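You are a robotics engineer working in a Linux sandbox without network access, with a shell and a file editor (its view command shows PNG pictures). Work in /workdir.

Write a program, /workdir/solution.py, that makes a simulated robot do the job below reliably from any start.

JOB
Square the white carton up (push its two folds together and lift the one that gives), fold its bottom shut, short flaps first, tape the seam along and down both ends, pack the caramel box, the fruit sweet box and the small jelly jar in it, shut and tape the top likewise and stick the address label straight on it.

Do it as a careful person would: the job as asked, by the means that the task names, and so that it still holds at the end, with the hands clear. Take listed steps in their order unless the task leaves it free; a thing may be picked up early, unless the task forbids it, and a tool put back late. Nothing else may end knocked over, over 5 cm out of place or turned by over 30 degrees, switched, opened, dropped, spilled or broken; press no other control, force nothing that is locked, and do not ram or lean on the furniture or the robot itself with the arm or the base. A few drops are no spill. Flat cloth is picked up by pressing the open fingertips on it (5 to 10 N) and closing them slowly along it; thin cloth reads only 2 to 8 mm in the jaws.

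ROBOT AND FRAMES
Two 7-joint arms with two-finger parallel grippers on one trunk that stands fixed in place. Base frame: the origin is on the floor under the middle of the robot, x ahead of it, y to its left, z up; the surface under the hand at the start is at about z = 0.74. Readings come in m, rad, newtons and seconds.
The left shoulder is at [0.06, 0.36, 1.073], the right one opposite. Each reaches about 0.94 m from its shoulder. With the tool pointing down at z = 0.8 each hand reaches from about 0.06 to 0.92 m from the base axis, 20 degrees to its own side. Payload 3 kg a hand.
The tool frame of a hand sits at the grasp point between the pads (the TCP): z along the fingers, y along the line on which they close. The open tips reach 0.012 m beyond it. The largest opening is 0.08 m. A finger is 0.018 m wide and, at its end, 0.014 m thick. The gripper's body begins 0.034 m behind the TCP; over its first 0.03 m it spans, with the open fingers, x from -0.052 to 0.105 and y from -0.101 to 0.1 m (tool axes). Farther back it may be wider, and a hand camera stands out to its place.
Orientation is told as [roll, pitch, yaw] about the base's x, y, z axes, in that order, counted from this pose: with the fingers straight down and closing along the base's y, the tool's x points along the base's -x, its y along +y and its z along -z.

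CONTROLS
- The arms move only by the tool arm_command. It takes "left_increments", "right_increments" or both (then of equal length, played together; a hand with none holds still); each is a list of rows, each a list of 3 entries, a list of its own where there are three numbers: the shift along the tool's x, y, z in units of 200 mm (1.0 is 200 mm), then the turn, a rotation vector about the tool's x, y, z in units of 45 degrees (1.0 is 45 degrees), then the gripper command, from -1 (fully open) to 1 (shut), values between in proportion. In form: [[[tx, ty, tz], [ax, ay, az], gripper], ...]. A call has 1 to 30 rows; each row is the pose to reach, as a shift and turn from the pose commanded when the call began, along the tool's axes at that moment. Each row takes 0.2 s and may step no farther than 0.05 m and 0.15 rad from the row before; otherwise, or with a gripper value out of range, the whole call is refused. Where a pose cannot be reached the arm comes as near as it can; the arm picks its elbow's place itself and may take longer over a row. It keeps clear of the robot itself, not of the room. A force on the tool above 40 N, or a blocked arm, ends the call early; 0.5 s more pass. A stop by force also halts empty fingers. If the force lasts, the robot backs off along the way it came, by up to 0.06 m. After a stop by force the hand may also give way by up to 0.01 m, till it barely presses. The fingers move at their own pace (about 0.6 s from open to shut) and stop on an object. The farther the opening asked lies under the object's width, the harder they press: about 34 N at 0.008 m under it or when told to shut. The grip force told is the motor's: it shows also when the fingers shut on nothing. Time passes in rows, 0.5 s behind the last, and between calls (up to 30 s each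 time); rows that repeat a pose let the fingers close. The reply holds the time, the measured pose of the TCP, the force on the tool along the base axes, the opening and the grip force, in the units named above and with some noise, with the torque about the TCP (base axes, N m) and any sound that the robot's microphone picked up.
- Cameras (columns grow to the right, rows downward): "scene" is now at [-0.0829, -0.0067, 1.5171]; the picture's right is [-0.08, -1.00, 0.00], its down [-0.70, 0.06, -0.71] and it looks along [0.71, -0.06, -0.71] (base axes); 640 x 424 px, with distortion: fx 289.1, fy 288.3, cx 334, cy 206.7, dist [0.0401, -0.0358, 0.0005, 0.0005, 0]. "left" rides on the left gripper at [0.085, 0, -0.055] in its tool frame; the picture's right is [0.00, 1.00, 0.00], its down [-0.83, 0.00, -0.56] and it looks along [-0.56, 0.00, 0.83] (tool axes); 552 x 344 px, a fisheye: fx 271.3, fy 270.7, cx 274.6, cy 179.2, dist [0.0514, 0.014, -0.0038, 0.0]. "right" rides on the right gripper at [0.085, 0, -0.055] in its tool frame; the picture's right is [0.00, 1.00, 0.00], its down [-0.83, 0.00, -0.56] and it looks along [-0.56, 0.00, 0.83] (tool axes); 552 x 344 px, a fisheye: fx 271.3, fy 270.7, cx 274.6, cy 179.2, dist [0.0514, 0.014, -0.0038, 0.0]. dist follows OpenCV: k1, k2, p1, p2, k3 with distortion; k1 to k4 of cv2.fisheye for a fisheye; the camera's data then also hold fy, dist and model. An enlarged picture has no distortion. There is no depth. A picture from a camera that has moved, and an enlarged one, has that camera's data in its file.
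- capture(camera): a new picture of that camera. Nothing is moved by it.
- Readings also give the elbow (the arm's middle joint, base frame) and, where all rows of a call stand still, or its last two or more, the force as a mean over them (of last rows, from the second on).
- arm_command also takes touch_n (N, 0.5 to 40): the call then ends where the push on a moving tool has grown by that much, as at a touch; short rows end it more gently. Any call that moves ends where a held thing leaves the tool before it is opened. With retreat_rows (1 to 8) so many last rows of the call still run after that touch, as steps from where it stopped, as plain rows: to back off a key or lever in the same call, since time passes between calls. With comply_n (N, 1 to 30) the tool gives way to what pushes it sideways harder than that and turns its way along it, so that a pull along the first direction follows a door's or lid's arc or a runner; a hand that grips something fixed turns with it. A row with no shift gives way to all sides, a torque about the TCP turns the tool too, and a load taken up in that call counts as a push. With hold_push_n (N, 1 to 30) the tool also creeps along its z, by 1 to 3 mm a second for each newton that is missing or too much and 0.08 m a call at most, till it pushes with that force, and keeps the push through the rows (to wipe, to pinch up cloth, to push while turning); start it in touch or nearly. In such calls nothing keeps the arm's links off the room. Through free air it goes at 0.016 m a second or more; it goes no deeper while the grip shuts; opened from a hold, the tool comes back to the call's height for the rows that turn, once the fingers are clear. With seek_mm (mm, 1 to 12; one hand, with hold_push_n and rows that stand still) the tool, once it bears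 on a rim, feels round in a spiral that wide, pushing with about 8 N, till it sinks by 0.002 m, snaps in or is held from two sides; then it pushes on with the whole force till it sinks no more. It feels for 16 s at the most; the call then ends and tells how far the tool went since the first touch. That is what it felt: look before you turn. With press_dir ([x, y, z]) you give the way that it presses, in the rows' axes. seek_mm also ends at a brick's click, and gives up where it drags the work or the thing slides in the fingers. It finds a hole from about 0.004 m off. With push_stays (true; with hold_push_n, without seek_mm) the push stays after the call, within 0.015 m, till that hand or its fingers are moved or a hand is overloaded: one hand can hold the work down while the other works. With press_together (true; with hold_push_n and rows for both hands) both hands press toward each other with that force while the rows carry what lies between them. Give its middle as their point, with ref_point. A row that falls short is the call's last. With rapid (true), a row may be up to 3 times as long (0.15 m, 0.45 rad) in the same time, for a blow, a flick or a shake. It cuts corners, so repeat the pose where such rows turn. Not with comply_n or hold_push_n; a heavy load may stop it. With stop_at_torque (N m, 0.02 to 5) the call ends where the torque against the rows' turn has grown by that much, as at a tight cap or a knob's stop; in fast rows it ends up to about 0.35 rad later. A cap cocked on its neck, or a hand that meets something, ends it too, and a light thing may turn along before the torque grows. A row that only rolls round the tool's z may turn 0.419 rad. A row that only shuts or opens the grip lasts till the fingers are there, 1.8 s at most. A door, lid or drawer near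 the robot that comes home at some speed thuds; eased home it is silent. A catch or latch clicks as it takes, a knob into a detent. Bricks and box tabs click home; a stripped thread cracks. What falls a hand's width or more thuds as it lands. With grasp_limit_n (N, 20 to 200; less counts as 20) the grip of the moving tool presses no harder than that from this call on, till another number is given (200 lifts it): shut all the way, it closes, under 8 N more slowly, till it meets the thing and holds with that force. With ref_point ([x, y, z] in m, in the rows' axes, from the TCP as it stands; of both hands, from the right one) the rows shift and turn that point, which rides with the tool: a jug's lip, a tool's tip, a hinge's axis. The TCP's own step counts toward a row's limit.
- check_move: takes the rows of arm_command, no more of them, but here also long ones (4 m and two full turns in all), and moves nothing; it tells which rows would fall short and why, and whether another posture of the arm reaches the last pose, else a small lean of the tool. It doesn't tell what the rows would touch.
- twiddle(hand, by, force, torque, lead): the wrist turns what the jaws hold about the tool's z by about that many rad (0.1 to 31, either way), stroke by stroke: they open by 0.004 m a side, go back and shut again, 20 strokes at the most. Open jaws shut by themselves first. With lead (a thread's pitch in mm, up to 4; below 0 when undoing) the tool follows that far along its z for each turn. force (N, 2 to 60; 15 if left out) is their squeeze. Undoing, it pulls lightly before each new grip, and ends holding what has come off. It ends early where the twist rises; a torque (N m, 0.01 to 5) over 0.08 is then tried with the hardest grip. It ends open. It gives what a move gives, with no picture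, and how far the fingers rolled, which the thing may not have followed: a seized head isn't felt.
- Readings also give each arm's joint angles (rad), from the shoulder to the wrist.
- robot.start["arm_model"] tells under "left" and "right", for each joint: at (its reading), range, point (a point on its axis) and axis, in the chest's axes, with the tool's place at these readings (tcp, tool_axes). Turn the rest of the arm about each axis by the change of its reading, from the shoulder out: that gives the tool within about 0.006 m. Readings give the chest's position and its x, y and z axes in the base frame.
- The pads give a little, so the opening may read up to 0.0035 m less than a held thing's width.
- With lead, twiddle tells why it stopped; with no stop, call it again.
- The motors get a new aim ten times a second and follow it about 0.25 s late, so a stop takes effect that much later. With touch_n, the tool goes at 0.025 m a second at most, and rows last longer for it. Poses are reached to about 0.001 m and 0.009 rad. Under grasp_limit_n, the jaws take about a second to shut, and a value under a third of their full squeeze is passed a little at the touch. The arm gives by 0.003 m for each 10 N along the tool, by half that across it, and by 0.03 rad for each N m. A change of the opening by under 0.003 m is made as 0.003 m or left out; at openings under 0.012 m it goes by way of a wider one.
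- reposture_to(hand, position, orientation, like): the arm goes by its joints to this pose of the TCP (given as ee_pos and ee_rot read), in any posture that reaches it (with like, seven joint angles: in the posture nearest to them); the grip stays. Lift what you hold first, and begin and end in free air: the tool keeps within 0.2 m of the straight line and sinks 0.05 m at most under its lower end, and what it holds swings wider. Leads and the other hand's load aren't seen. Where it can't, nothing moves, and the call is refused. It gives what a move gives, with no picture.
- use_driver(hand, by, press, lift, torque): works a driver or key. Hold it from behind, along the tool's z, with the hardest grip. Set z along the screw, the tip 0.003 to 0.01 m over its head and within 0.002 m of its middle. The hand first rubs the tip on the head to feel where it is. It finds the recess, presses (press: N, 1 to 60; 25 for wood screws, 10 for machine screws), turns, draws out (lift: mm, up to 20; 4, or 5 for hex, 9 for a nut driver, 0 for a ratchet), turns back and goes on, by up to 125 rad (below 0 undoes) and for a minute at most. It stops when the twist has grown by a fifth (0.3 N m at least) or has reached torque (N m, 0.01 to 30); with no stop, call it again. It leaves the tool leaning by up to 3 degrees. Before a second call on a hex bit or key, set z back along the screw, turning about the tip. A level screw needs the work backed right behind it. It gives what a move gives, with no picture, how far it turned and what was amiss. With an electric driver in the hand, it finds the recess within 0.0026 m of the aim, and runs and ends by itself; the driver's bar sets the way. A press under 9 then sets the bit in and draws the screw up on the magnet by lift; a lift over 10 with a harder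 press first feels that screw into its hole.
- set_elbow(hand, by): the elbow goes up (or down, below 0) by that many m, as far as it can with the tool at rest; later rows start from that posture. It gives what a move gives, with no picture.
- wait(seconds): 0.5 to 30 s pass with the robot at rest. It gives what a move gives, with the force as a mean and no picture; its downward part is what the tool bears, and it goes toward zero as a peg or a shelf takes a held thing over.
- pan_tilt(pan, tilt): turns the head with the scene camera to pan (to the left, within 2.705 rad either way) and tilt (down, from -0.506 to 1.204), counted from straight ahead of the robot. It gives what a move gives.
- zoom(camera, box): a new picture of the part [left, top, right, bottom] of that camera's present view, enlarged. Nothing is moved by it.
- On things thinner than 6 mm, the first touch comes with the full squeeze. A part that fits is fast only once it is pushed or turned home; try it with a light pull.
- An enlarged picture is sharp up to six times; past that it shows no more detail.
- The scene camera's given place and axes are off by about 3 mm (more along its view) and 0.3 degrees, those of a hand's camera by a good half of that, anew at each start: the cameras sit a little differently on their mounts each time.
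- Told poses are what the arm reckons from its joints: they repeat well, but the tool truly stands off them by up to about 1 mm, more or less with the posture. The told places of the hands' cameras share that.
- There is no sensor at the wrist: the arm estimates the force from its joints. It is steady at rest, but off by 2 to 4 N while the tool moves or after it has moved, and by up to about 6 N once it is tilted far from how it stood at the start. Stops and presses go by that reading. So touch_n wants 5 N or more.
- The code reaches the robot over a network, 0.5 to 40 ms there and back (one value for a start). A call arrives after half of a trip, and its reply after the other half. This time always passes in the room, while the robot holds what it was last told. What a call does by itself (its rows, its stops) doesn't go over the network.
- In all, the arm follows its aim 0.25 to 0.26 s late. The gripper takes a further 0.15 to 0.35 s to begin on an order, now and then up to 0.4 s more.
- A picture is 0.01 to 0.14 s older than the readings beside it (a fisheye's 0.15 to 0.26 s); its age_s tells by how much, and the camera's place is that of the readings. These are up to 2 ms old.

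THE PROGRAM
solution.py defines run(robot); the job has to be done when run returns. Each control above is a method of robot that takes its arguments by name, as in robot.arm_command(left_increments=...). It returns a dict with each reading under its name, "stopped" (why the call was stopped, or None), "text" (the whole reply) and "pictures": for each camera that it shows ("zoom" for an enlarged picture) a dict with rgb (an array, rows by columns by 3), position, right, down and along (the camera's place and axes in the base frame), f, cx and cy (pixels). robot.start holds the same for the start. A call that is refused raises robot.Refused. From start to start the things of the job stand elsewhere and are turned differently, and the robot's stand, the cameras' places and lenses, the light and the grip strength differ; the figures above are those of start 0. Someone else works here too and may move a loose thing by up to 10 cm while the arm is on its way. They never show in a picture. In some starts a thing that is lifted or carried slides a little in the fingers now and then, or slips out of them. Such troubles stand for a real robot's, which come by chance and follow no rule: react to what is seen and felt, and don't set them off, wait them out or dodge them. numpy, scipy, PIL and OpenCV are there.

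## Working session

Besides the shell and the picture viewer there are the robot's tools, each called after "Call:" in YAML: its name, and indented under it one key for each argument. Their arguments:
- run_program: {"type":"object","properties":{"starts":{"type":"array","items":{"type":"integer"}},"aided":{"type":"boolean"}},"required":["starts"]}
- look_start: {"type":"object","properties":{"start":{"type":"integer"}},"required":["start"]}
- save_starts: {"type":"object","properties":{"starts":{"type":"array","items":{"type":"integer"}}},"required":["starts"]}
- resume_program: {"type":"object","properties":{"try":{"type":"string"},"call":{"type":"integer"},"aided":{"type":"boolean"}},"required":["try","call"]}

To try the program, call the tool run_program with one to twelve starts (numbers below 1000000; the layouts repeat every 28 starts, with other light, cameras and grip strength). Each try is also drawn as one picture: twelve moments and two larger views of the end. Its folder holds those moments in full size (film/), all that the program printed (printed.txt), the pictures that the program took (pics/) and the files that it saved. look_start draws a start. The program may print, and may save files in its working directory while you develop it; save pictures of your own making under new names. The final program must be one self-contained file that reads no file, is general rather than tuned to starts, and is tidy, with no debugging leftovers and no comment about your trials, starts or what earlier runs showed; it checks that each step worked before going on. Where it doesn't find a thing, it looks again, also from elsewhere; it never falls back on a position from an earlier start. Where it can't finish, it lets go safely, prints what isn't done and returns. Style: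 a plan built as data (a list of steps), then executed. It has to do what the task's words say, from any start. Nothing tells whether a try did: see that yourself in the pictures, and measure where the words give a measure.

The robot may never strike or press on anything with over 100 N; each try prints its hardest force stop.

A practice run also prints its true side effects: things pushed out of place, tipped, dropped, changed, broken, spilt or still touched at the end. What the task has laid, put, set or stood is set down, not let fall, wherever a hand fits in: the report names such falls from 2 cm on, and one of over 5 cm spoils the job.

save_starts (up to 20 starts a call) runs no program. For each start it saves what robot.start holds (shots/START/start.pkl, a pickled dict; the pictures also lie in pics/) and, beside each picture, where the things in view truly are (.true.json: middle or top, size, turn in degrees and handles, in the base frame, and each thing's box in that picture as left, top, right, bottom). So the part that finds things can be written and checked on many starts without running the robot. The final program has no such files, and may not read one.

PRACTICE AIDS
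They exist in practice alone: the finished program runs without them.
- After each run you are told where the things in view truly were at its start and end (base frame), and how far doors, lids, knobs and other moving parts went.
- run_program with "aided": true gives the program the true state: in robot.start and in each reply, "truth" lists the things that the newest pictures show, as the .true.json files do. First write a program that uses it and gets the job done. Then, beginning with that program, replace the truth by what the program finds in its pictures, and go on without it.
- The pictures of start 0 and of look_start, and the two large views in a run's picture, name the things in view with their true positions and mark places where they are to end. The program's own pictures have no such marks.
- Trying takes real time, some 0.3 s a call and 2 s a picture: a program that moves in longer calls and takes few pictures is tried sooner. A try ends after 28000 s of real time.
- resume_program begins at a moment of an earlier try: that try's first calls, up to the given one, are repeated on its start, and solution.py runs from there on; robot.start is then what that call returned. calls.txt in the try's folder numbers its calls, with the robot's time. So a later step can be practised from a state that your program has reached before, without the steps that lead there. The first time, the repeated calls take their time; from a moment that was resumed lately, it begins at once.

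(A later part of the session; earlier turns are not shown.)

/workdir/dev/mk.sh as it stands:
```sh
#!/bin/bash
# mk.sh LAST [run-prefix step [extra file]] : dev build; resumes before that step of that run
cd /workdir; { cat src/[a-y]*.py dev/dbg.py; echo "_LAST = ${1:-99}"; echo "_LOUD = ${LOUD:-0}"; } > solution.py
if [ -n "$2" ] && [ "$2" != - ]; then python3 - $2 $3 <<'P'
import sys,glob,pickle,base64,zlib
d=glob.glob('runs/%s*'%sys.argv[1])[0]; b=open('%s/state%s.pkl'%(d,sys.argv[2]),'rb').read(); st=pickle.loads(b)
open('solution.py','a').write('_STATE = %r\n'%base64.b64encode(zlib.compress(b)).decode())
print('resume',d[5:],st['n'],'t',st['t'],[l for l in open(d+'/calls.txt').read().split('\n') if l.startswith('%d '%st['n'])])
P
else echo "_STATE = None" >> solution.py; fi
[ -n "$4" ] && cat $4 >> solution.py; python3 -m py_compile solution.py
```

```bash
cd /workdir && cat src/g_steps.py
```

```text
# ---------------------------------------------------------------- the steps

SETTING_TIME = 20    # seconds for which a crease is held so that it springs back less
FIRM = 16    # the downward push, in N, that keeps the lying carton from sliding while it is bent


# Where the flat carton is clear of the gun, where it is opened and where it then stands;
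# where the gun lay, where it can be gripped, where it waits and whether that is elsewhere; balls that fill the room for the work.
Layout = namedtuple('Layout', 'clear flat bench home berth parking aside needed')


def footprint(place, x, y):
    """Points just over the table that fill these ranges."""
    return plane(placed([block(x, y, (0.01, 0.01))], laid(*place))[0], 0.02).reshape(-1, 3)


def survey(job):
    job.search(*list(THINGS)[1:])


def gun_blocks(place):
    return placed(THINGS['tape gun'].blocks, laid(*place))


def gun_fits(rig, place):
    """Whether the gun can lie at this place with room for the hand round its handle."""
    pose, grip = laid(*place), laid(*place) @ GUN_GRIP
    balls = np.vstack([[(*GUN_GRIP.at(*ball[:3]), ball[3] + 0.014) for ball in HAND_BALLS], GUN_BALLS])
    return ((rig.gaps(pose.all(balls), ['table', 'tape gun']) > balls[:, 3]).all()
            and (distance(rig.room['table'], pose.all(GUN_BALLS) - Z * 0.2) < -0.04).all()
            and bool(rig.imagine(['tape gun'], carried(GUN_BALLS, GUN_GRIP)).ways('right', [[above(grip), grip, grip + 0.01 * X]], ['arm', 'table'])))


def gun_berth(rig, near, reach=0.1, yaws=(0,)):
    """The nearest place at which the gun fits."""
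    for shift in sorted(product(steps(-reach, reach, 0.01), steps(-reach, reach, 0.01), yaws), key=lambda shift: norm(shift / vec(1, 1, 150))):
        if gun_fits(rig, near + shift):
            return near + shift
    raise Failed('there is no room to grip the tape gun')


def swept(rig, **ways):
    """The balls that the arms sweep low over the table along these ways."""
    balls = np.vstack([np.c_[middles.reshape(-1, 3), np.tile(radii, len(middles))]
                       for hand, way in ways.items() for middles, radii in [rig.balls(hand, way.track, way.opening)]])
    return balls[balls[:, 2] - balls[:, 3] < TABLE + 0.08]


def rehearse(rig, place):
    """How awkward the work is with the carton at this place, and the room that the arms need before it is packed."""
    gun, stages = carried(GUN_BALLS, GUN_GRIP), []
    for height in (BOTTOM_UP, UPRIGHT):
        bare, half, shut = (Carton(place, height, *flaps) for flaps in ((0, 0), (90, 0), (90, 90)))
        legs = tape_legs(shut, GUN_GRIP)
        if height == BOTTOM_UP:
            stages += [(shut, [], flip_paths(shut))]
        else:
            stages += [(bare, [], {'left': [packing_path(bare, name, BERTHS[name].grip)], 'right': [[rest('right')]]}) for name in GOODS]
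        stages += [(shut, gun, {'left': [path[1:] for path in steady_paths(shut)], 'right': [sum(legs, [])]}),
                   (shut, gun, {'left': [straddle_path(shut)], 'right': [sum(legs[:3], [])]}),
                   (half, [], long_flap_paths(half)), (bare, [], short_flap_paths(bare))]
    cost, needed = 0, []
    for carton, load, paths in stages:
        trial = rig.imagine(['tape gun'] if load else [], load, carton=carton.blocks())
        pairs = trial.pairs(paths, ['carton'])
        if not pairs:
            return np.inf, None
        cost += pairs[0].cost
        if carton.height == BOTTOM_UP:
            needed.append(swept(trial, left=pairs[0].left, right=pairs[0].right))
    return cost, np.vstack(needed)


def cheapest(options):
    return min(options, key=lambda option: option[0], default=(np.inf, None, None))


def choose_bench(rig, table, berth):
    """The best of the likely places for the standing carton: how awkward it is, the room that it needs, and the place."""
    benches = [vec(*table.at(depth - 0.373, y, 0)[:2], yaw)
               for depth, y, yaw in product((0.105, 0.125, 0.145), steps(-0.4, 0.4, 0.025), (-49, -53, -57, -61))]
    benches.sort(key=lambda place: norm((place - (0.57, 0.35 * place[0] - 0.165, -56)) / (0.08, 0.06, 8)))
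    free = (place for place in benches if place[1] < min(0.12, 0.8 * place[0] - 0.37)
            and rig.gaps(footprint(place, (-0.13, 0.13), (-0.09, 0.09)), ['table']).min() > 0.04
            and ('tape gun' not in rig.room or gun_fits(rig.imagine(carton=Carton(place - 0.015 * Y, BOTTOM_UP).blocks()), berth)))
    rated = ((*rehearse(rig, place), place) for place in islice(free, 24))
    return cheapest(islice((option for option in rated if option[0] < np.inf), 2))


def flat_area(place):
    return footprint(place, FOLDS, (-0.14, 0.14))


def flat_places(rig, table, lying):
    """Places to which the flat carton can be slid from where it lies, the nearest first."""
    places = [vec(*table.at(depth - 0.373, y, 0)[:2], lying[2])
              for depth, y in product(steps(0.11, 0.25, 0.02), steps(-0.1, 0.36, 0.015))]
    least = min(0.012, rig.gaps(flat_area(lying), ['table']).min()) - 0.004
    for place in sorted([lying, *places], key=lambda place: norm((place - lying) / (1, 1, 100))):
        if all(rig.gaps(flat_area(passed), ['table']).min() > least for passed in np.linspace(place, lying, 10)):
            yield place


def choose_flat(rig, table, lying, bench):
    """The best of the near places for opening the carton: how awkward it is, the room that it needs, and the place."""
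    def rated():
        free = (place for place in flat_places(rig, table, lying)
                if rig.hand_gap('right', opening_paths(laid(*place))['right'][0], ['table']) > 0.03)
        for place in islice(free, 0, 60, 2):
            for pair in rig.pairs(opening_paths(laid(*place)))[:1]:
                for cost, hand, way in stand_up_ways(rig, laid(*place), 90, bench)[:1]:
                    yield (pair.cost + cost + 8 * norm((place - lying) / (1, 1, 100)),
                           np.vstack([swept(rig, left=pair.left), swept(rig, **{hand: way})]), place)

    return cheapest(islice(rated(), 6))


def lay_out(job, aside):
    """The places for the work, with the gun left near its own place or set aside, and how awkward they are."""
    table, lying, home = laid(*job.places['table']), job.places['flat carton'], job.places['tape gun']
    rig = job.rig.imagine([*GOODS, 'flat carton', 'tape gun'])

    def with_gun(place):
        return rig.imagine(**{'tape gun': gun_blocks(place)})

    clear, berth = lying, gun_berth(rig, home)
    cost, needed, bench = choose_bench(rig if aside else with_gun(berth), table, berth)
    if bench is None:
        return np.inf, None
    parking = berth
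    if aside:
        work = (placed([block((-0.2, 0.28), (-0.11, 0.11), (0, 0.3))], laid(*bench))
                + placed([block((-0.3, 0.3), (-0.05, 0.5), (0, 0.02))], laid(*home)))
        parking = gun_berth(rig.imagine(work=work), berth, 0.4, (0, 40, -40, 80))
        clear = next((place for place in flat_places(with_gun(home), table, lying)
                      if distance(gun_blocks(berth), flat_area(place)).min() > 0.025), lying)
    further, more, flat = choose_flat(with_gun(parking if aside else home), table, clear, bench)
    job.log('benches', round(cost, 1), round(further, 1))
    if flat is None:
        return np.inf, None
    points = np.vstack([*map(flat_area, (lying, (lying + flat) / 2, clear, flat)), footprint(bench, (-0.24, 0.2), (-0.12, 0.12))])
    return cost + further + 2 * aside, Layout(clear, flat, bench, home, berth, parking, aside,
                                              np.vstack([needed, more, np.insert(points, 3, 0, axis=1)]))


def plan_places(job):
    options = [lay_out(job, False)]
    if options[0][0] > 16:
        options.append(lay_out(job, True))
    job.layout = cheapest(options)[1]
    if job.layout is None:
        raise Failed('there is no place where both arms can work on the carton')
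    job.log('places', job.layoutlog())


def stand_up_ways(rig, flat, angle, bench):
    """The best way of each hand that can stand the carton up, the better one first."""
    return sorted((way.cost, hand, way) for hand in HANDS
                  for way in rig.ways(hand, stand_up_paths(flat, angle, bench, hand), ['arm', 'carton'], 0.1)[:1])


def lies_free(job, name, place, margin):
    """Whether one of the goods at this place is so far from the room needed for the work."""
    needed = job.layout.needed
    return (distance(placed(goods_blocks(name), laid(*place)), needed[:, :3]) > needed[:, 3] + margin).all()


def shift_goods(job, name, suits):
    """Moves one of the goods to a free spot that suits: if possible one from which it can be packed."""
    rig, table, (length, width, _) = job.rig, laid(*job.places['table']), GOODS[name] / 2

    def remoteness(spot):
        beyond = norm(spot[:2] - (SHOULDER * FLIP['left'])[:2]) - (0.84 if name == JAR else 0.755)
        return (beyond > 0) * (1 + 10 * beyond + abs(spot[2]) / 45) + norm((spot - table.at(0 if name == JAR else -0.4, 0.8, 0))[:2])

    spots = [vec(*table.at(x, y, 0)[:2], heading(table.R[:, 0]) + yaw)
             for x, y, yaw in product(steps(-0.31, 0.1, 0.025), steps(0.1, 0.64, 0.025), (0, 45, -45, 90))]
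    spots = list(islice((spot for spot in sorted(spots, key=remoteness) if suits(spot)
                         and rig.gaps(footprint(spot, (-length, length), (-width, width)), ['table', name]).min() > 0.05), 0, 60, 5))
    job.log('spots', name, len(spots), spots[:1])
    if not spots:
        raise Failed('there is no room to set the %s aside' % name)
    if 'left' not in job.held:
        slants = product((-22, 22, 45), [0]) if name == JAR else product((0, 22, -22, 45), (0, 12, -12))
        grips = [goods_grip(name, pitch, roll, offset, play)
                 for pitch, roll in sorted(slants, key=lambda s: abs(s[0]) + 4 * abs(s[1])) for play in (0.02, 0.01)
                 for offset in ((0,) if name == JAR else (0, 0.025, -0.025))]
        job.take('left', name, grips, 0.02, (0,) if name == JAR else (0, 28, -28))
    job.put('left', [spot + (0, 0, spin) for spot in spots for spin in range(0, 360, LOADS[name].period)])


def packable(rig, name, place):
    """Whether one of the goods can be taken from this place with the grip that it is packed with."""
    grips = [laid(*(place + Z * spin)) @ BERTHS[name].grip for spin in range(0, 360, LOADS[name].period)]
    return bool(rig.ways('left', [[above(grip), grip, grip + 0.01 * X] for grip in grips], ['arm', name], 1))


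def clear_goods(job):
    """Sets aside the goods that lie in the way or could not be packed from where they lie."""
    for name in (JAR, CARAMEL, FRUIT):
        later = job.rig.imagine(['flat carton'], carton=Carton(job.layout.bench, UPRIGHT).blocks())
        if not (name in later.room and lies_free(job, name, job.places[name], 0.02) and packable(later, name, job.places[name])):
            shift_goods(job, name, lambda spot: lies_free(job, name, spot, 0.03))


def slide_carton(job, goal=None):
    if 'tube' not in job.places:
        job.rig.park('right')
        job.slide('left', 'flat carton', job.layout.flat if goal is None else goal, (0.085, 0, 0.012), 7)


def overbend(job, hand, hand_at, angle):
    """Bends the lying carton far past square by its upper wall, lets the creases set, and eases it back."""
    rig = job.rig
    rig.press(hand, [hand_at(a) for a in (angle, angle, *steps(angle, 116, 1.2))], -Z, 7)
    angle = 116
    for _ in range(4):
        if angle < 130:
            rig.play({hand: [pose - Z * 0.001 for pose in rig.fitted(hand, [hand_at(a) for a in steps(angle, 135, 1)], Z)]}, touch_n=14)
            angle = min(range(110, 136), key=lambda a: norm((hand_at(a).p - rig.pose(hand).p)[:2]))
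            job.log('bent', angle, (rig.pose(hand).p - hand_at(angle).p)[2])
    rig.robot.wait(seconds=SETTING_TIME)
    rig.play({hand: rig.fitted(hand, [hand_at(a) + Z * 0.0002 * (angle - a) for a in steps(angle, 82, 1.2)], Z)})
    job.rise(hand, 0.03)


def raise_fold(job, flat, angle):
    """Pushes the folds together and lifts the right one, from this angle of the short walls to far past square."""
    rig, u = job.rig, flat.R[:, 0]
    rig.move_both({hand: paths[0][1] + Z * 0.002 for hand, paths in opening_paths(flat, angle).items()}, 0.005, touch_n=12)
    job.lower('left', backstop(flat, angle), 0.004, 6)
    rig.move('right', lifted_fold(flat, angle) + u * 0.012, step=0.004, touch_n=12)
    rig.move('right', lifted_fold(flat, angle) - u * 0.025, step=0.002, touch_n=8)
    flat = flat + u * ((rig.pose('left').at(-TIP_HALF, 0, TIP) - flat.p) @ u + LONG)

    def arc(first, last, size):
        return [lifted_fold(flat, max(a, angle)) for a in steps(first, last, size)]

    def check(at, least, most):
        job.log('arc', at, (rig.pose('right').p - lifted_fold(flat, max(at, angle)).p) @ flat.R)
        if not least < (lifted_fold(flat, max(at, angle)).p - rig.pose('right').p) @ u < most:
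            raise Failed('the fold does not rise')

    for first, last in ((1, FLAT), (FLAT, 4), (4, 7), (7, 18)):
        if last >= angle:
            rig.press('right', arc(first, last, (last - first) / 8), -u, 19 + 3 * job.tries)
            check(last, -0.004, 0.025)
    rig.play({'right': [pose - u * 0.003 for pose in arc(19, 45, 1.6)]}, touch_n=12)
    check(45, -0.015, 0.015)
    job.note_tube(*place_of(flat), 90)
    left = rig.pose('left')
    rig.move('left', left.turned(backstop(flat, 90).R @ left.R.T, left.at(TIP_HALF, 0, TIP)) + Z * 0.001)
    rig.play({'right': arc(46, 78, 1.6)})
    rig.press('right', arc(78, 86, 0.5), -Z, FIRM)
    left, onward = rig.pose('left'), rig.fitted('right', arc(86, 104, 0.7), Z)
    rig.play({'left': [left - u * out for out in np.linspace(0, 0.03, len(onward))], 'right': rig.fitted('right', onward, u)})
    job.log('arc', 104, (rig.pose('right').p - lifted_fold(flat, 104).p) @ flat.R)
    rig.move('left', *(left - u * out + Z * up for out, up in ((0.05, 0.03), (0.09, 0.1), (0.2, 0.15))))
    overbend(job, 'right', lambda a: lifted_fold(flat, a), 104)


def open_carton(job):
    if 'tube' in job.places:
        return
    rig = job.rig
    rig.approach_both(opening_paths(laid(*job.places['flat carton'])), ['flat carton'])
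    place, share = fit([rig.view(hand) for hand in HANDS], lambda *at: THINGS['flat carton'].outline.moved(laid(*at)),
                       job.places['flat carton'], vec(0.01, 0.01, 2), 0.016)
    job.log('find', 'flat carton', place, 0, share)
    if share < 0.3:
        raise Failed('the flat carton is no longer where it was')
    del rig.room['flat carton']
    job.note_tube(*place, 45)
    raise_fold(job, laid(*place), FLAT)


def sight_tube(job):
    """Measures where the opened carton lies and how far it is open."""
    rig, guess = job.rig, job.places['tube'][:3]
    for hand in HANDS:
        job.aim(hand, laid(*guess).at(0, 0, 0.12), 0.4)
    views = [rig.view(hand) for hand in HANDS]

    def best(guesses):
        return max((fit(views, lying_tube, values, vec(0.02, 0.02, 8, 10), 0.03) for values in guesses), key=lambda found: found[1])

    values, share = best([*guess, angle] for angle in (90, 75))
    if share < 0.6:
        values, share = best([values, *([*hunt(views[0], lying_tube, [*guess, angle]), angle] for angle in (90, 70, 50, 30, 15, 4))])
    job.log('tube', values, share)
    if share < 0.4:
        raise Failed('the carton is not to be seen')
    job.note_tube(*values)
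    return laid(*values[:3]), values[3]


def square_carton(job):
    rig = job.rig
    for least in (87, 85, 82, 79):
        flat, angle = sight_tube(job)
        if angle > least - 3 * job.tries:
            return
        if angle < 4:
            del job.places['tube'], rig.room['carton']
            job.note('flat carton', place_of(flat))
            raise Failed('the carton is still flat')
        if angle < 78:
            rig.approach_both(opening_paths(flat, angle), ['carton'])
            raise_fold(job, flat, angle)
            continue
        turns = (0, 180, -30, 150, 30, 210)
        hand, index = rig.approach_either([[on_tube(flat, angle, toward) + Z * 0.03, *(on_tube(flat, a, toward) for a in steps(angle, 134, 10))]
                                           for toward in turns], ['carton'], 0.05)
        job.lower(hand, on_tube(flat, angle, turns[index]), 0.002, 5)
        rig.press(hand, [on_tube(flat, max(a, angle), turns[index]) for a in steps(angle - 8, 104, 1.2)], -Z, FIRM)
        overbend(job, hand, lambda a: on_tube(flat, a, turns[index]), 104)
    raise Failed('the carton does not stay square')


def stand_carton_up(job):
    rig = job.rig
    flat, angle = laid(*job.places['tube'][:3]), job.places['tube'][3]
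    ways = stand_up_ways(rig, flat, angle, job.layout.bench)
    if not ways:
        raise Failed('no arm can stand the carton up')
    hand = ways[0][1]
    paths = stand_up_paths(flat, angle, job.layout.bench, hand)
    rig.park(other(hand))
    before, pinch, *carry, down = paths[rig.approach(hand, paths, ['carton'], 0.1)]
    rig.move(hand, pinch, step=0.01)
    rig.jaws(hand, 0, grasp_limit_n=20)
    job.log('pinch', hand, rig.width(hand))
    if not 0.001 < rig.width(hand) < 0.008:
        rig.jaws(hand, pinch.opening)
        rig.move(hand, before)
        raise Failed('the flap is not in the fingers')
    if rig.move(hand, *carry, step=0.012) or rig.width(hand) < 0.001:
        rig.jaws(hand, pinch.opening)
        raise Failed('the carton has slipped out of the hand')
    job.log('carried', rig.width(hand))
    job.lower(hand, down, 0.006, 5)
    job.log('down')
    rig.jaws(hand, 0.03)
    job.rise(hand, 0.06)
    job.bench, job.carton = job.layout.bench, Carton(job.layout.bench, BOTTOM_UP)
    job.note_carton()


def fold_short_flaps(job):
    rig = job.rig
    paths, carton = job.close_in(short_flap_paths), job.carton
    if not rig.play({hand: between(path[:-4], 0.006) for hand, path in paths.items()}, touch_n=18):
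        rig.play({hand: between(path[-5:], 0.001) for hand, path in paths.items()}, touch_n=8)
    job.log('folded')
    angle = 5 * min(rig.progress(hand, path) for hand, path in paths.items()) - 5
    rig.robot.wait(seconds=SETTING_TIME)
    rig.retrace(paths, 29)
    rig.move_both({hand: rig.pose(hand) + carton.u * SIDE[hand] * 0.07 * (angle > 90) + Z * 0.02 for hand in HANDS})
    job.note_carton(short=min(92, 0.6 * angle))
    if angle < 138:
        raise Failed('the short flaps catch on something')


def fold_long_flaps(job):
    rig = job.rig
    paths, carton = job.close_in(long_flap_paths), job.carton
    rig.play({hand: between(path, 0.006) for hand, path in paths.items()}, touch_n=18)
    job.log('folded')
    angle = 5 * min(rig.progress(hand, path) for hand, path in paths.items()) - 5
    rig.retrace(paths, 14)
    if angle < 60:
        raise Failed('the long flaps catch on the short ones')
    rig.move_both({hand: rig.pose(hand) - carton.w * SIDE[hand] * 0.03 + Z * 0.04 for hand in HANDS})
    job.note_carton(long=45)


def slide_gun(job, goal):
    job.rig.park('left')
    if norm((goal - job.places['tape gun'])[:2]) > 0.012:
        job.slide('right', 'tape gun', goal, GUN_HUB, 10)


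def take_gun(job):
    if 'right' in job.held:
        return
    slide_gun(job, gun_berth(job.rig, job.places['tape gun']))
    job.take('right', 'tape gun', [GUN_GRIP])


def carry_gun(job, goal):
    take_gun(job)
    job.put('right', [goal])


def park_gun(job):
    if job.layout.aside:
        slide_carton(job, job.layout.clear)
        carry_gun(job, job.layout.parking)


def hold_down(job, path, force):
    rig = job.rig
    rig.move('left', path[-1] + Z * 0.004, step=0.004, touch_n=force)
    rig.press('left', [rig.pose('left')] * 5, -Z, force, push_stays=True)


def bear(job, aimed, pose, way, face):
    """Presses the roller this way on a face that should pass through the point; tells how much deeper the face lies."""
    rig, depth = job.rig, 0
    for _ in range(6):
        goal = pose + way * depth
        rig.play({'right': between([aimed, goal], 0.003) + [goal]}, aimed)
        found = (rig.pose('right').at(*job.held['right'][1].inverse().at(*GUN_ROLLER)) - face) @ way + ROLLER
        job.log('bear', found, job.gunlog())
        if found < depth + 0.002:
            return goal, found
        aimed, depth = goal, found
    raise Failed('the roller does not find the carton')


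def roll(job, aimed, leg, shift):
    path = between([aimed, *(pose + shift for pose in leg)], 0.005)
    if job.rig.play({'right': path}, aimed, touch_n=20):
        raise Failed('the tape gun is caught')
    return path[-1]


def change_hold(job, ahead):
    """Moves the left hand from the seam to where the right arm does not meet it on the path ahead."""
    rig, paths = job.rig, steady_paths(job.carton)
    job.rise('left', 0.05)
    theirs = rig.balls('right', follow('right', between([rig.pose('right'), *ahead]), rig.joints('right')[None])[0][0, ::2])
    rated = [(way.cost + crowding(apart(*theirs, *rig.balls('left', way.track[-1:], way.opening))), way)
             for way in rig.ways('left', paths, ['carton'])]
    for cost, way in sorted(rated, key=lambda option: option[0])[:24:2]:
        if cost < np.inf and rig.travel('left', way.track[0]):
            rig.jaws('left', way.opening)
            job.log('steady', way.index, round(cost, 1), apart(*theirs, *rig.balls('left', follow('left', paths[way.index], rig.joints('left')[None])[0][0, -1:])).min())
            return hold_down(job, paths[way.index], 25)
    raise Failed('the left hand finds no hold')


def tape_seam(job):
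    rig = job.rig
    job.sight(['left'])
    carton, grip = job.carton, job.held['right'][1]
    legs, u = tape_legs(carton, grip, 1 + 0.15 * job.tries), carton.u
    rig.park('left')
    pairs = rig.imagine([], rig.load['right'], carton=carton.changed(long=90).blocks()).pairs(
        {'left': [path[1:] for path in steady_paths(carton)], 'right': [sum(legs, [])]}, ['carton'])
    if not any(rig.travel('right', pair.right.track[0]) for pair in pairs[:20:5]):
        raise Failed('the arms find no way to tape the carton')
    job.check_hold('right')
    rig.approach('left', [straddle_path(carton)], ['carton'])
    job.confirm([rig.view('left'), rig.view('scene')])
    hold_down(job, straddle_path(carton), 18)
    job.note_carton(long=90)
    job.log('held', job.gunlog())
    rig.move('right', *legs[0], step=0.004)
    aimed, along = bear(job, rig.pose('right'), legs[1][0], -u, carton.at(LONG + CARD, 0, 0))
    shift = -u * along
    aimed = roll(job, aimed, legs[1], shift)
    aimed, down = bear(job, aimed, legs[2][0] + shift, -Z, carton.at(0, 0, 0))
    shift = shift - Z * down
    roll(job, aimed, legs[2], shift)
    change_hold(job, sum(legs[3:], []))
    aimed = roll(job, rig.pose('right'), legs[3], shift)
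    aimed, along = bear(job, aimed, legs[4][0] + shift, u, carton.at(-LONG - CARD, 0, 0) + shift)
    roll(job, aimed, legs[4], shift + u * along)
    rig.move('right', *legs[5], step=0.004)
    job.rise('left', 0.05)


def put_gun(job):
    job.rig.park('left')
    if 'right' in job.held:
        job.put('right', [job.layout.parking, job.places['tape gun']])


def shift_parcel(job):
    """Pushes the taped carton to the left if it stands where the gun belongs."""
    left = laid(*job.places['table']).R[:, 1]
    by = next((by for by in steps(0, 0.3, 0.02)
               if gun_fits(job.rig.imagine(carton=job.carton.changed(place=job.carton.place + left * by).blocks()), job.layout.berth)), 0)
    if by:
        job.log('benches', 'parcel', round(by, 2))
        job.bench = job.carton.place + left * (by + 0.04)
        job.sight()


def fetch_gun(job):
    if job.layout.aside:
        carry_gun(job, job.layout.berth)


def return_gun(job):
    slide_gun(job, job.layout.home)


def check_tape(job):
    job.sight()
    rig, carton = job.rig, job.carton
    for hand in HANDS:
        out = SIDE[hand] * carton.u
        target = carton.at(SIDE[hand] * LONG, 0, 0)
        rig.approach(hand, [[Pose(target + o * 0.12 + Z * 0.12, leaning(o, 12, o), 0.08)] for a in (0, 25, -25, 45, -45) for o in [turn(Z, a) @ out]],
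                     dislike=0.1)
        line = np.array([carton.at(SIDE[hand] * along, 0, 0) for along in steps(0, 0.11, 0.01)]
                        + [target + out * CARD - Z * down for down in steps(0.012, 0.04, 0.007)])
        brown = tint(rig.view(hand).colours(line[:, None] + vec(-0.055, -0.012, 0.012, 0.055)[:, None] * carton.w), 0, 2)
        job.log('tape', (brown[:, 1:3].min(1) - brown[:, ::3].max(1)).min())
        if not (brown[:, 1:3].min(1) - brown[:, ::3].max(1) > 0.3).all():
            raise Failed('the tape does not cover the seam and both ends')


def flip_carton(job):
    rig = job.rig
    paths, carton = job.close_in(flip_paths), job.carton
    rig.move_both({hand: paths[hand][1] + carton.u * SIDE[hand] * 0.006 for hand in HANDS}, 0.006)
    rig.move_both({hand: paths[hand][1] for hand in HANDS}, 0.001, touch_n=8)
    rig.play({hand: [rig.pose(hand)] * 10 for hand in HANDS}, hold_push_n=14, press_together=True)
    rig.play({hand: rig.fitted(hand, paths[hand][1:-1], carton.u) for hand in HANDS}, hold_push_n=14, press_together=True)
    job.log('down')
    rig.move_both({hand: paths[hand][-1] for hand in HANDS}, 0.002)
    job.log('free')
    job.note_carton(height=UPRIGHT, short=0, long=0)


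def pack(job, name):
    rig = job.rig
    if 'left' not in job.held:
        if not packable(rig, name, job.places[name]):
            shift_goods(job, name, lambda spot: norm((spot - job.carton.place)[:2]) > 0.3)
        job.take('left', name, [BERTHS[name].grip])
    views = job.sight(['right'])
    rig.park('right')
    rig.approach('left', [packing_path(job.carton, name, job.held['left'][1])], ['carton', 'table'])
    job.check_hold('left')
    job.note_carton(place=job.confirm(views + [rig.views['left']]))
    path = packing_path(job.carton, name, job.held['left'][1])
    rig.move('left', *path[:-1], step=0.005, touch_n=8)
    high = job.lower('left', path[-1], 0.002)
    job.log('lowered', high)
    job.let_go('left', GOODS[name][1] + 0.012)
    now = rig.pose('left')
    rig.move('left', now - now.R[:, 2] * 0.01 + Z * 0.01, step=0.003)
    rig.move('left', now + Z * 0.04, now + Z * 0.24, step=0.01)
    rig.view('left')
    job.log('out', job.goodslog())


def take_label(job):
    rig = job.rig
    rig.park('left')
    styles = [style for style in PINCHES if any(way.cost < 1.5 for way in rig.ways('right', label_paths(job.carton, style), ['carton']))]
    index, (over, before, pinch, lifted, away) = job.reach_for('right', 'label', lambda label: [pinch_path(label, style) for style in styles], 0.2)
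    job.pinch = styles[index]
    job.log('benches', job.pinch)
    rig.move('right', over, before)
    rig.move('right', pinch, lifted, step=0.004, touch_n=8)
    rig.jaws('right', 0, grasp_limit_n=200)
    job.log('pinched', rig.width('right'), job.labellog())
    rig.move('right', away.jaws(0), step=0.005)
    job.log('drawn', rig.width('right'), job.labellog())
    rig.load['right'] = [(x, 0, z, 0.03) for x in (-0.015, 0.015) for z in (0.035, 0.08)]


def stick_label(job):
    rig = job.rig
    job.sight(['left'])
    rig.park('left')
    paths = label_paths(job.carton, job.pinch)
    index = rig.approach('right', paths, ['carton'])
    over, *lay, away = paths[index]
    job.log('over', index, job.labellog())
    rig.view('scene')
    rig.view('scene', [rig.pose('right').at(0, 0, 0.05) + vec(*p) for p in oblong(0.1, 0.1, 0)])
    rig.view('right')
    rig.move('right', over, *lay, step=0.004)
    job.log('laid')
    rig.jaws('right', 0.012)
    rig.move('right', away.jaws(0.012), step=0.003)
    rig.load['right'] = []


def press_label(job):
    rig, carton = job.rig, job.carton
    rig.park('right')
    paths = [[tip_at(carton.at(along, LABEL_ASIDE, height), axes(-Z, s * carton.u), -Z, 0.03) for along in (-0.038, 0, 0.038) for height in (0.015, 0)]
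             for s in (1, -1)]
    path = paths[rig.approach('left', [[path[0] + Z * 0.1, *path] for path in paths], ['carton'])]
    for over, touch in zip(path[::2], path[1::2]):
        rig.move('left', over)
        job.lower('left', touch, 0.004)
        rig.move('left', over)
    job.rise('left', 0.1)
    job.sight()
    job.log('label', job.stucklog())
```

```bash
cd /workdir && dev/mk.sh 99
```

```text
(no output)
```

Call:
run_program:
  starts: [2,4,10,15,19,23]
  aided: true

```text
start 2: the program ran to its end; ended at 359 s after 171 calls; force stops 0; side effects: none; picture: runs/063_start2/film.png
truly, at the start (base frame, m): caramel box middle [0.496, 0.497, 0.757], turned 99.0 degrees; white carton inside top [0.61, 0.231, 0.828], turned -85.0 degrees; fruit sweet box middle [0.597, 0.531, 0.755], turned -155.0 degrees; small jelly jar middle [0.59, 0.412, 0.769], turned -170.0 degrees; address label middle [0.622, -0.275, 0.815], turned -85.0 degrees; white carton back bottom flap middle [0.576, 0.057, 0.752], turned to 0.0 degrees (shut 90.0, open 0.0); white carton right bottom flap middle [0.583, 0.023, 0.745], turned to -0.0 degrees (shut 90.0, open 0.0); white carton back wall middle [0.672, 0.066, 0.752], turned to 178.0 degrees (shut 90.0, open 0.0); red tape gun middle [0.724, -0.135, 0.769], turned 5.0 degrees; white carton back top flap middle [0.768, 0.074, 0.752], turned to 0.0 degrees (shut 90.0, open 0.0); white carton left bottom flap middle [0.562, 0.262, 0.749], turned to 0.0 degrees (shut 90.0, open 0.0); label feeder middle [0.648, -0.273, 0.777], turned -85.0 degrees; white carton front bottom flap middle [0.561, 0.227, 0.742], turned to 0.0 degrees (shut 90.0, open 0.0); white carton left wall middle [0.654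, 0.27, 0.749], turned to 2.0 degrees (shut 90.0, open 0.0)
truly, at the end (base frame, m): white carton middle [0.62, 0.434, 0.742], turned -84.0 degrees; caramel box middle [0.474, 0.78, 0.757], turned -176.0 degrees; white carton inside top [0.573, 0.429, 0.828], turned -84.0 degrees; fruit sweet box middle [0.53, 0.686, 0.755], turned -175.0 degrees; small jelly jar middle [0.763, 0.805, 0.769], turned -165.0 degrees; address label middle [0.622, -0.275, 0.815], turned -85.0 degrees; white carton left bottom flap middle [0.522, 0.488, 0.808], turned to 0.0 degrees (shut 90.0, open 0.0); white carton back bottom flap middle [0.536, 0.31, 0.871], turned to 0.0 degrees (shut 90.0, open 0.0)
truly, parts that move: white carton back bottom flap turns from 90 (shut) to 0 (open) degrees: 0 at the start, 0 to 0 on the way, 0 at the end; white carton right bottom flap turns from 90 (shut) to 0 (open) degrees: -0 at the start, -0 to 0.4 on the way, 0.4 at the end; white carton back wall turns from 90 (shut) to 0 (open) degrees: 178 at the start, 68.4 to 178 on the way, 132.6 at the end; white carton back top flap turns from 90 (shut) to 0 (open) degrees: 0 at the start, 0 to 0 on the way, 0 at the end; white carton left bottom flap turns from 90 (shut) to 0 (open) degrees: 0 at the start, 0 to 0 on the way, 0 at the end; white carton front bottom flap turns from 90 (shut) to 0 (open) degrees: 0 at the start, 0 to 0 on the way, 0 at the end; white carton left wall turns from 90 (shut) to 0 (open) degrees: 2 at the start, 2 to 111.6 on the way, 47.4 at the end; white carton left top flap turns from 90 (shut) to 0 (open) degrees: 0 at the start, 0 to 0 on the way, 0 at the end
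FAILED 6 #163 the arms find no way there together ['approach_both']
FAILED 6 #168 the right arm finds no way there ['sight_tube', 'aim', 'approach']
FAILED 6 #170 the right arm finds no way there ['sight_tube', 'aim', 'approach']
GAVE UP
END #171 real 414

start 4: the program ran to its end; ended at 303 s after 133 calls; force stops 0; side effects: none; picture: runs/063_start4/film.png
truly, at the start (base frame, m): white carton middle [0.697, 0.192, 0.742], turned -82.0 degrees; caramel box middle [0.926, 0.448, 0.757], turned 114.0 degrees; white carton inside top [0.65, 0.185, 0.828], turned -82.0 degrees; fruit sweet box middle [0.786, 0.596, 0.755], turned 148.0 degrees; small jelly jar middle [0.636, 0.433, 0.769], turned 143.0 degrees; address label middle [0.729, -0.337, 0.815], turned -85.0 degrees; white carton back bottom flap middle [0.624, 0.01, 0.752], turned to 0.0 degrees (shut 90.0, open 0.0); white carton back wall middle [0.72, 0.023, 0.752], turned to 178.0 degrees (shut 90.0, open 0.0); white carton front bottom flap middle [0.601, 0.179, 0.742], turned to 0.0 degrees (shut 90.0, open 0.0); white carton left bottom flap middle [0.601, 0.214, 0.749], turned to 0.0 degrees (shut 90.0, open 0.0); white carton back top flap middle [0.815, 0.036, 0.752], turned to 0.0 degrees (shut 90.0, open 0.0); white carton left wall middle [0.692, 0.226, 0.749], turned to 2.0 degrees (shut 90.0, open 0.0); white carton front top flap middle [0.792, 0.205, 0.742], turned to 0.0 degrees (shut 90.0, open 0.0); label feeder middle [0.755, -0.335, 0.777], turned -85.0 degrees; white carton left top flap middle [0.784, 0.239, 0.749], turned to 0.0 degrees (shut 90.0, open 0.0)
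truly, at the end (base frame, m): white carton middle [0.685, 0.353, 0.742], turned -83.0 degrees; caramel box middle [0.626, 0.732, 0.757], turned 133.0 degrees; white carton inside top [0.639, 0.348, 0.828], turned -83.0 degrees; fruit sweet box middle [0.786, 0.596, 0.755], turned 148.0 degrees; small jelly jar middle [0.793, 0.764, 0.769], turned 145.0 degrees; address label middle [0.729, -0.337, 0.815], turned -85.0 degrees
truly, parts that move: white carton back bottom flap turns from 90 (shut) to 0 (open) degrees: 0 at the start, 0 to 0 on the way, 0 at the end; white carton back wall turns from 90 (shut) to 0 (open) degrees: 178 at the start, 69.2 to 178 on the way, 132.2 at the end; white carton front bottom flap turns from 90 (shut) to 0 (open) degrees: 0 at the start, 0 to 0 on the way, 0 at the end; white carton left bottom flap turns from 90 (shut) to 0 (open) degrees: 0 at the start, 0 to 0 on the way, 0 at the end; white carton back top flap turns from 90 (shut) to 0 (open) degrees: 0 at the start, 0 to 0 on the way, 0 at the end; white carton left wall turns from 90 (shut) to 0 (open) degrees: 2 at the start, 2 to 110.8 on the way, 47.8 at the end; white carton front top flap turns from 90 (shut) to 0 (open) degrees: 0 at the start, 0 to 0 on the way, 0 at the end; white carton left top flap turns from 90 (shut) to 0 (open) degrees: 0 at the start, 0 to 0 on the way, 0 at the end
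FAILED 6 #120 the arms find no way there together ['approach_both']
FAILED 6 #127 the right arm finds no way there ['sight_tube', 'aim', 'approach']
FAILED 6 #131 the right arm finds no way there ['sight_tube', 'aim', 'approach']
GAVE UP
END #133 real 380

start 10: the program ran to its end; ended at 344 s after 136 calls; force stops 0; side effects: none; picture: runs/063_start10/film.png
truly, at the start (base frame, m): white carton middle [0.632, 0.102, 0.742], turned -79.0 degrees; caramel box middle [0.644, 0.309, 0.757], turned -171.0 degrees; white carton inside top [0.586, 0.093, 0.828], turned -79.0 degrees; fruit sweet box middle [0.771, 0.413, 0.755], turned 37.0 degrees; small jelly jar middle [0.76, 0.278, 0.769], turned 71.0 degrees; address label middle [0.651, -0.435, 0.815], turned -120.0 degrees; white carton back bottom flap middle [0.57, -0.083, 0.752], turned to 0.0 degrees (shut 90.0, open 0.0); white carton back wall middle [0.665, -0.065, 0.752], turned to 178.0 degrees (shut 90.0, open 0.0); white carton back top flap middle [0.759, -0.046, 0.752], turned to 0.0 degrees (shut 90.0, open 0.0); red tape gun middle [0.746, -0.284, 0.769], turned -5.0 degrees; white carton front bottom flap middle [0.537, 0.084, 0.742], turned to 0.0 degrees (shut 90.0, open 0.0); white carton left bottom flap middle [0.535, 0.119, 0.749], turned to 0.0 degrees (shut 90.0, open 0.0); white carton left wall middle [0.625, 0.136, 0.749], turned to 2.0 degrees (shut 90.0, open 0.0); white carton front top flap middle [0.727, 0.12, 0.742], turned to 0.0 degrees (shut 90.0, open 0.0); label feeder middle [0.674, -0.448, 0.777], turned -120.0 degrees; white carton left top flap middle [0.716, 0.154, 0.749], turned to 0.0 degrees (shut 90.0, open 0.0)
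truly, at the end (base frame, m): white carton middle [0.55, 0.477, 0.742], turned -80.0 degrees; caramel box middle [0.591, 0.646, 0.757], turned 177.0 degrees; fruit sweet box middle [0.771, 0.413, 0.755], turned 37.0 degrees; small jelly jar middle [0.856, 0.63, 0.769], turned 80.0 degrees; address label middle [0.651, -0.435, 0.815], turned -120.0 degrees; white carton back bottom flap middle [0.473, 0.359, 0.88], turned to 0.0 degrees (shut 90.0, open 0.0); white carton left bottom flap middle [0.447, 0.53, 0.812], turned to 0.0 degrees (shut 90.0, open 0.0); white carton back wall middle [0.568, 0.375, 0.88], turned to 127.7 degrees (shut 90.0, open 0.0); white carton left wall middle [0.539, 0.546, 0.812], turned to 52.3 degrees (shut 90.0, open 0.0); white carton front bottom flap middle [0.455, 0.461, 0.742], turned to 0.0 degrees (shut 90.0, open 0.0)
truly, parts that move: white carton back bottom flap turns from 90 (shut) to 0 (open) degrees: 0 at the start, 0 to 0 on the way, 0 at the end; white carton back wall turns from 90 (shut) to 0 (open) degrees: 178 at the start, 69 to 178 on the way, 127.7 at the end; white carton back top flap turns from 90 (shut) to 0 (open) degrees: 0 at the start, 0 to 0 on the way, 0 at the end; white carton front bottom flap turns from 90 (shut) to 0 (open) degrees: 0 at the start, 0 to 0 on the way, 0 at the end; white carton left bottom flap turns from 90 (shut) to 0 (open) degrees: 0 at the start, 0 to 0 on the way, 0 at the end; white carton left wall turns from 90 (shut) to 0 (open) degrees: 2 at the start, 2 to 111 on the way, 52.3 at the end; white carton front top flap turns from 90 (shut) to 0 (open) degrees: 0 at the start, 0 to 0 on the way, 0 at the end; white carton left top flap turns from 90 (shut) to 0 (open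) degrees: 0 at the start, 0 to 0 on the way, 0 at the end
FAILED 6 #128 the arms find no way there together ['approach_both']
FAILED 6 #133 the right arm finds no way there ['sight_tube', 'aim', 'approach']
FAILED 6 #135 the right arm finds no way there ['sight_tube', 'aim', 'approach']
GAVE UP
END #136 real 409

start 15: the program ran to its end; ended at 318 s after 149 calls; force stops 0; side effects: none; picture: runs/063_start15/film.png
truly, at the start (base frame, m): white carton middle [0.72, -0.116, 0.742], turned -99.0 degrees; caramel box middle [0.902, 0.175, 0.757], turned 127.0 degrees; white carton inside top [0.674, -0.109, 0.828], turned -99.0 degrees; fruit sweet box middle [0.751, 0.065, 0.755], turned -163.0 degrees; small jelly jar middle [0.765, 0.22, 0.769], turned -47.0 degrees; address label middle [0.565, -0.603, 0.815], turned -99.0 degrees; white carton back bottom flap middle [0.599, -0.269, 0.752], turned to 0.0 degrees (shut 90.0, open 0.0); white carton back wall middle [0.695, -0.284, 0.752], turned to 178.0 degrees (shut 90.0, open 0.0); white carton front bottom flap middle [0.625, -0.101, 0.742], turned to 0.0 degrees (shut 90.0, open 0.0); white carton left bottom flap middle [0.634, -0.067, 0.749], turned to 0.0 degrees (shut 90.0, open 0.0); white carton left wall middle [0.726, -0.081, 0.749], turned to 2.0 degrees (shut 90.0, open 0.0); white carton back top flap middle [0.79, -0.298, 0.752], turned to 0.0 degrees (shut 90.0, open 0.0); red tape gun middle [0.697, -0.491, 0.769], turned -9.0 degrees; white carton front top flap middle [0.816, -0.13, 0.742], turned to 0.0 degrees (shut 90.0, open 0.0); label feeder middle [0.591, -0.607, 0.777], turned -99.0 degrees
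truly, at the end (base frame, m): white carton middle [0.747, 0.211, 0.742], turned -99.0 degrees; caramel box middle [0.679, 0.429, 0.757], turned -54.0 degrees; white carton inside top [0.7, 0.218, 0.828], turned -99.0 degrees; fruit sweet box middle [0.813, 0.348, 0.755], turned 171.0 degrees; small jelly jar middle [0.898, 0.421, 0.769], turned -56.0 degrees; address label middle [0.565, -0.603, 0.815], turned -99.0 degrees
truly, parts that move: white carton back bottom flap turns from 90 (shut) to 0 (open) degrees: 0 at the start, 0 to 0 on the way, 0 at the end; white carton back wall turns from 90 (shut) to 0 (open) degrees: 178 at the start, 70.8 to 178 on the way, 133.6 at the end; white carton front bottom flap turns from 90 (shut) to 0 (open) degrees: 0 at the start, 0 to 0 on the way, 0 at the end; white carton left bottom flap turns from 90 (shut) to 0 (open) degrees: 0 at the start, 0 to 0 on the way, 0 at the end; white carton left wall turns from 90 (shut) to 0 (open) degrees: 2 at the start, 2 to 109.2 on the way, 46.4 at the end; white carton back top flap turns from 90 (shut) to 0 (open) degrees: 0 at the start, 0 to 0 on the way, 0 at the end; white carton front top flap turns from 90 (shut) to 0 (open) degrees: 0 at the start, 0 to 0 on the way, 0 at the end; white carton left top flap turns from 90 (shut) to 0 (open) degrees: 0 at the start, 0 to 0 on the way, 0 at the end
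FAILED 2 #52 the left arm met something ['shift_goods', 'put', 'approach']
FAILED 2 #66 the fruit sweet box has slipped out of the hand ['shift_goods', 'put', 'check_hold']
FAILED 6 #136 the arms find no way there together ['approach_both']
FAILED 6 #142 the right arm finds no way there ['sight_tube', 'aim', 'approach']
FAILED 6 #146 the right arm finds no way there ['sight_tube', 'aim', 'approach']
GAVE UP
END #148 real 364

start 19: the program ran to its end; ended at 343 s after 161 calls; force stops 0; side effects: none; picture: runs/063_start19/film.png
truly, at the start (base frame, m): white carton middle [0.699, 0.107, 0.742], turned -84.0 degrees; caramel box middle [0.591, 0.308, 0.757], turned -56.0 degrees; white carton inside top [0.652, 0.102, 0.828], turned -84.0 degrees; fruit sweet box middle [0.707, 0.446, 0.755], turned 113.0 degrees; small jelly jar middle [0.84, 0.342, 0.769], turned -7.0 degrees; address label middle [0.674, -0.404, 0.815], turned -84.0 degrees; white carton back bottom flap middle [0.622, -0.072, 0.752], turned to 0.0 degrees (shut 90.0, open 0.0); white carton back wall middle [0.718, -0.062, 0.752], turned to 178.0 degrees (shut 90.0, open 0.0); white carton front bottom flap middle [0.603, 0.096, 0.742], turned to 0.0 degrees (shut 90.0, open 0.0); white carton left bottom flap middle [0.604, 0.132, 0.749], turned to 0.0 degrees (shut 90.0, open 0.0); white carton left wall middle [0.695, 0.142, 0.749], turned to 2.0 degrees (shut 90.0, open 0.0); white carton back top flap middle [0.813, -0.052, 0.752], turned to 0.0 degrees (shut 90.0, open 0.0); white carton left top flap middle [0.787, 0.152, 0.749], turned to 0.0 degrees (shut 90.0, open 0.0); red tape gun middle [0.773, -0.262, 0.769], turned 6.0 degrees; label feeder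 middle [0.7, -0.401, 0.777], turned -84.0 degrees; white carton front top flap middle [0.795, 0.117, 0.742], turned to 0.0 degrees (shut 90.0, open 0.0)
truly, at the end (base frame, m): white carton middle [0.676, 0.363, 0.742], turned -84.0 degrees; caramel box middle [0.513, 0.645, 0.757], turned 6.0 degrees; white carton inside top [0.63, 0.358, 0.828], turned -84.0 degrees; fruit sweet box middle [0.571, 0.553, 0.755], turned -174.0 degrees; small jelly jar middle [0.826, 0.68, 0.769], turned 17.0 degrees; address label middle [0.674, -0.404, 0.815], turned -84.0 degrees
truly, parts that move: white carton back bottom flap turns from 90 (shut) to 0 (open) degrees: 0 at the start, 0 to 0 on the way, 0 at the end; white carton back wall turns from 90 (shut) to 0 (open) degrees: 178 at the start, 69.5 to 178 on the way, 131.6 at the end; white carton front bottom flap turns from 90 (shut) to 0 (open) degrees: 0 at the start, 0 to 0 on the way, 0 at the end; white carton left bottom flap turns from 90 (shut) to 0 (open) degrees: 0 at the start, 0 to 0 on the way, 0 at the end; white carton left wall turns from 90 (shut) to 0 (open) degrees: 2 at the start, 2 to 110.5 on the way, 48.4 at the end; white carton back top flap turns from 90 (shut) to 0 (open) degrees: 0 at the start, 0 to 0 on the way, 0 at the end; white carton left top flap turns from 90 (shut) to 0 (open) degrees: 0 at the start, 0 to 0 on the way, 0 at the end; white carton front top flap turns from 90 (shut) to 0 (open) degrees: 0 at the start, 0 to 0 on the way, 0 at the end
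FAILED 6 #148 the arms find no way there together ['approach_both']
FAILED 6 #155 the right arm finds no way there ['sight_tube', 'aim', 'approach']
FAILED 6 #159 the right arm finds no way there ['sight_tube', 'aim', 'approach']
GAVE UP
END #161 real 397

start 23: the program ran to its end; ended at 255 s after 114 calls; force stops 0; side effects: none; picture: runs/063_start23/film.png
truly, at the start (base frame, m): white carton middle [0.632, 0.153, 0.742], turned -80.0 degrees; caramel box middle [0.644, 0.353, 0.757], turned -37.0 degrees; white carton inside top [0.586, 0.144, 0.828], turned -80.0 degrees; fruit sweet box middle [0.562, 0.469, 0.755], turned 99.0 degrees; small jelly jar middle [0.737, 0.413, 0.769], turned -138.0 degrees; address label middle [0.741, -0.358, 0.815], turned -100.0 degrees; white carton back bottom flap middle [0.569, -0.032, 0.752], turned to 0.0 degrees (shut 90.0, open 0.0); white carton back wall middle [0.663, -0.014, 0.752], turned to 178.0 degrees (shut 90.0, open 0.0); white carton front bottom flap middle [0.538, 0.135, 0.742], turned to 0.0 degrees (shut 90.0, open 0.0); white carton left bottom flap middle [0.535, 0.171, 0.749], turned to 0.0 degrees (shut 90.0, open 0.0); white carton left wall middle [0.626, 0.187, 0.749], turned to 2.0 degrees (shut 90.0, open 0.0); white carton back top flap middle [0.758, 0.003, 0.752], turned to 0.0 degrees (shut 90.0, open 0.0); white carton front top flap middle [0.727, 0.17, 0.742], turned to 0.0 degrees (shut 90.0, open 0.0); white carton left top flap middle [0.717, 0.204, 0.749], turned to 0.0 degrees (shut 90.0, open 0.0); red tape gun middle [0.807, -0.164, 0.769], turned 3.0 degrees
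truly, at the end (base frame, m): white carton middle [0.566, 0.399, 0.742], turned -78.0 degrees; caramel box middle [0.453, 0.687, 0.757], turned 10.0 degrees; fruit sweet box middle [0.516, 0.599, 0.755], turned -169.0 degrees; small jelly jar middle [0.761, 0.743, 0.769], turned -114.0 degrees; address label middle [0.741, -0.358, 0.815], turned -100.0 degrees; white carton left bottom flap middle [0.461, 0.45, 0.813], turned to 0.0 degrees (shut 90.0, open 0.0); white carton back bottom flap middle [0.492, 0.281, 0.882], turned to 0.0 degrees (shut 90.0, open 0.0); white carton left wall middle [0.552, 0.469, 0.813], turned to 53.4 degrees (shut 90.0, open 0.0)
truly, parts that move: white carton back bottom flap turns from 90 (shut) to 0 (open) degrees: 0 at the start, 0 to 0 on the way, 0 at the end; white carton back wall turns from 90 (shut) to 0 (open) degrees: 178 at the start, 68.2 to 178 on the way, 126.6 at the end; white carton front bottom flap turns from 90 (shut) to 0 (open) degrees: 0 at the start, 0 to 0 on the way, 0 at the end; white carton left bottom flap turns from 90 (shut) to 0 (open) degrees: 0 at the start, 0 to 0 on the way, 0 at the end; white carton left wall turns from 90 (shut) to 0 (open) degrees: 2 at the start, 2 to 111.8 on the way, 53.4 at the end; white carton back top flap turns from 90 (shut) to 0 (open) degrees: 0 at the start, 0 to 0 on the way, 0 at the end; white carton front top flap turns from 90 (shut) to 0 (open) degrees: 0 at the start, 0 to 0.2 on the way, 0.2 at the end; white carton left top flap turns from 90 (shut) to 0 (open) degrees: 0 at the start, 0 to 0 on the way, 0 at the end
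FAILED 6 #107 the arms find no way there together ['approach_both']
FAILED 6 #111 the right arm finds no way there ['sight_tube', 'aim', 'approach']
FAILED 6 #113 the right arm finds no way there ['sight_tube', 'aim', 'approach']
GAVE UP
END #114 real 323
```

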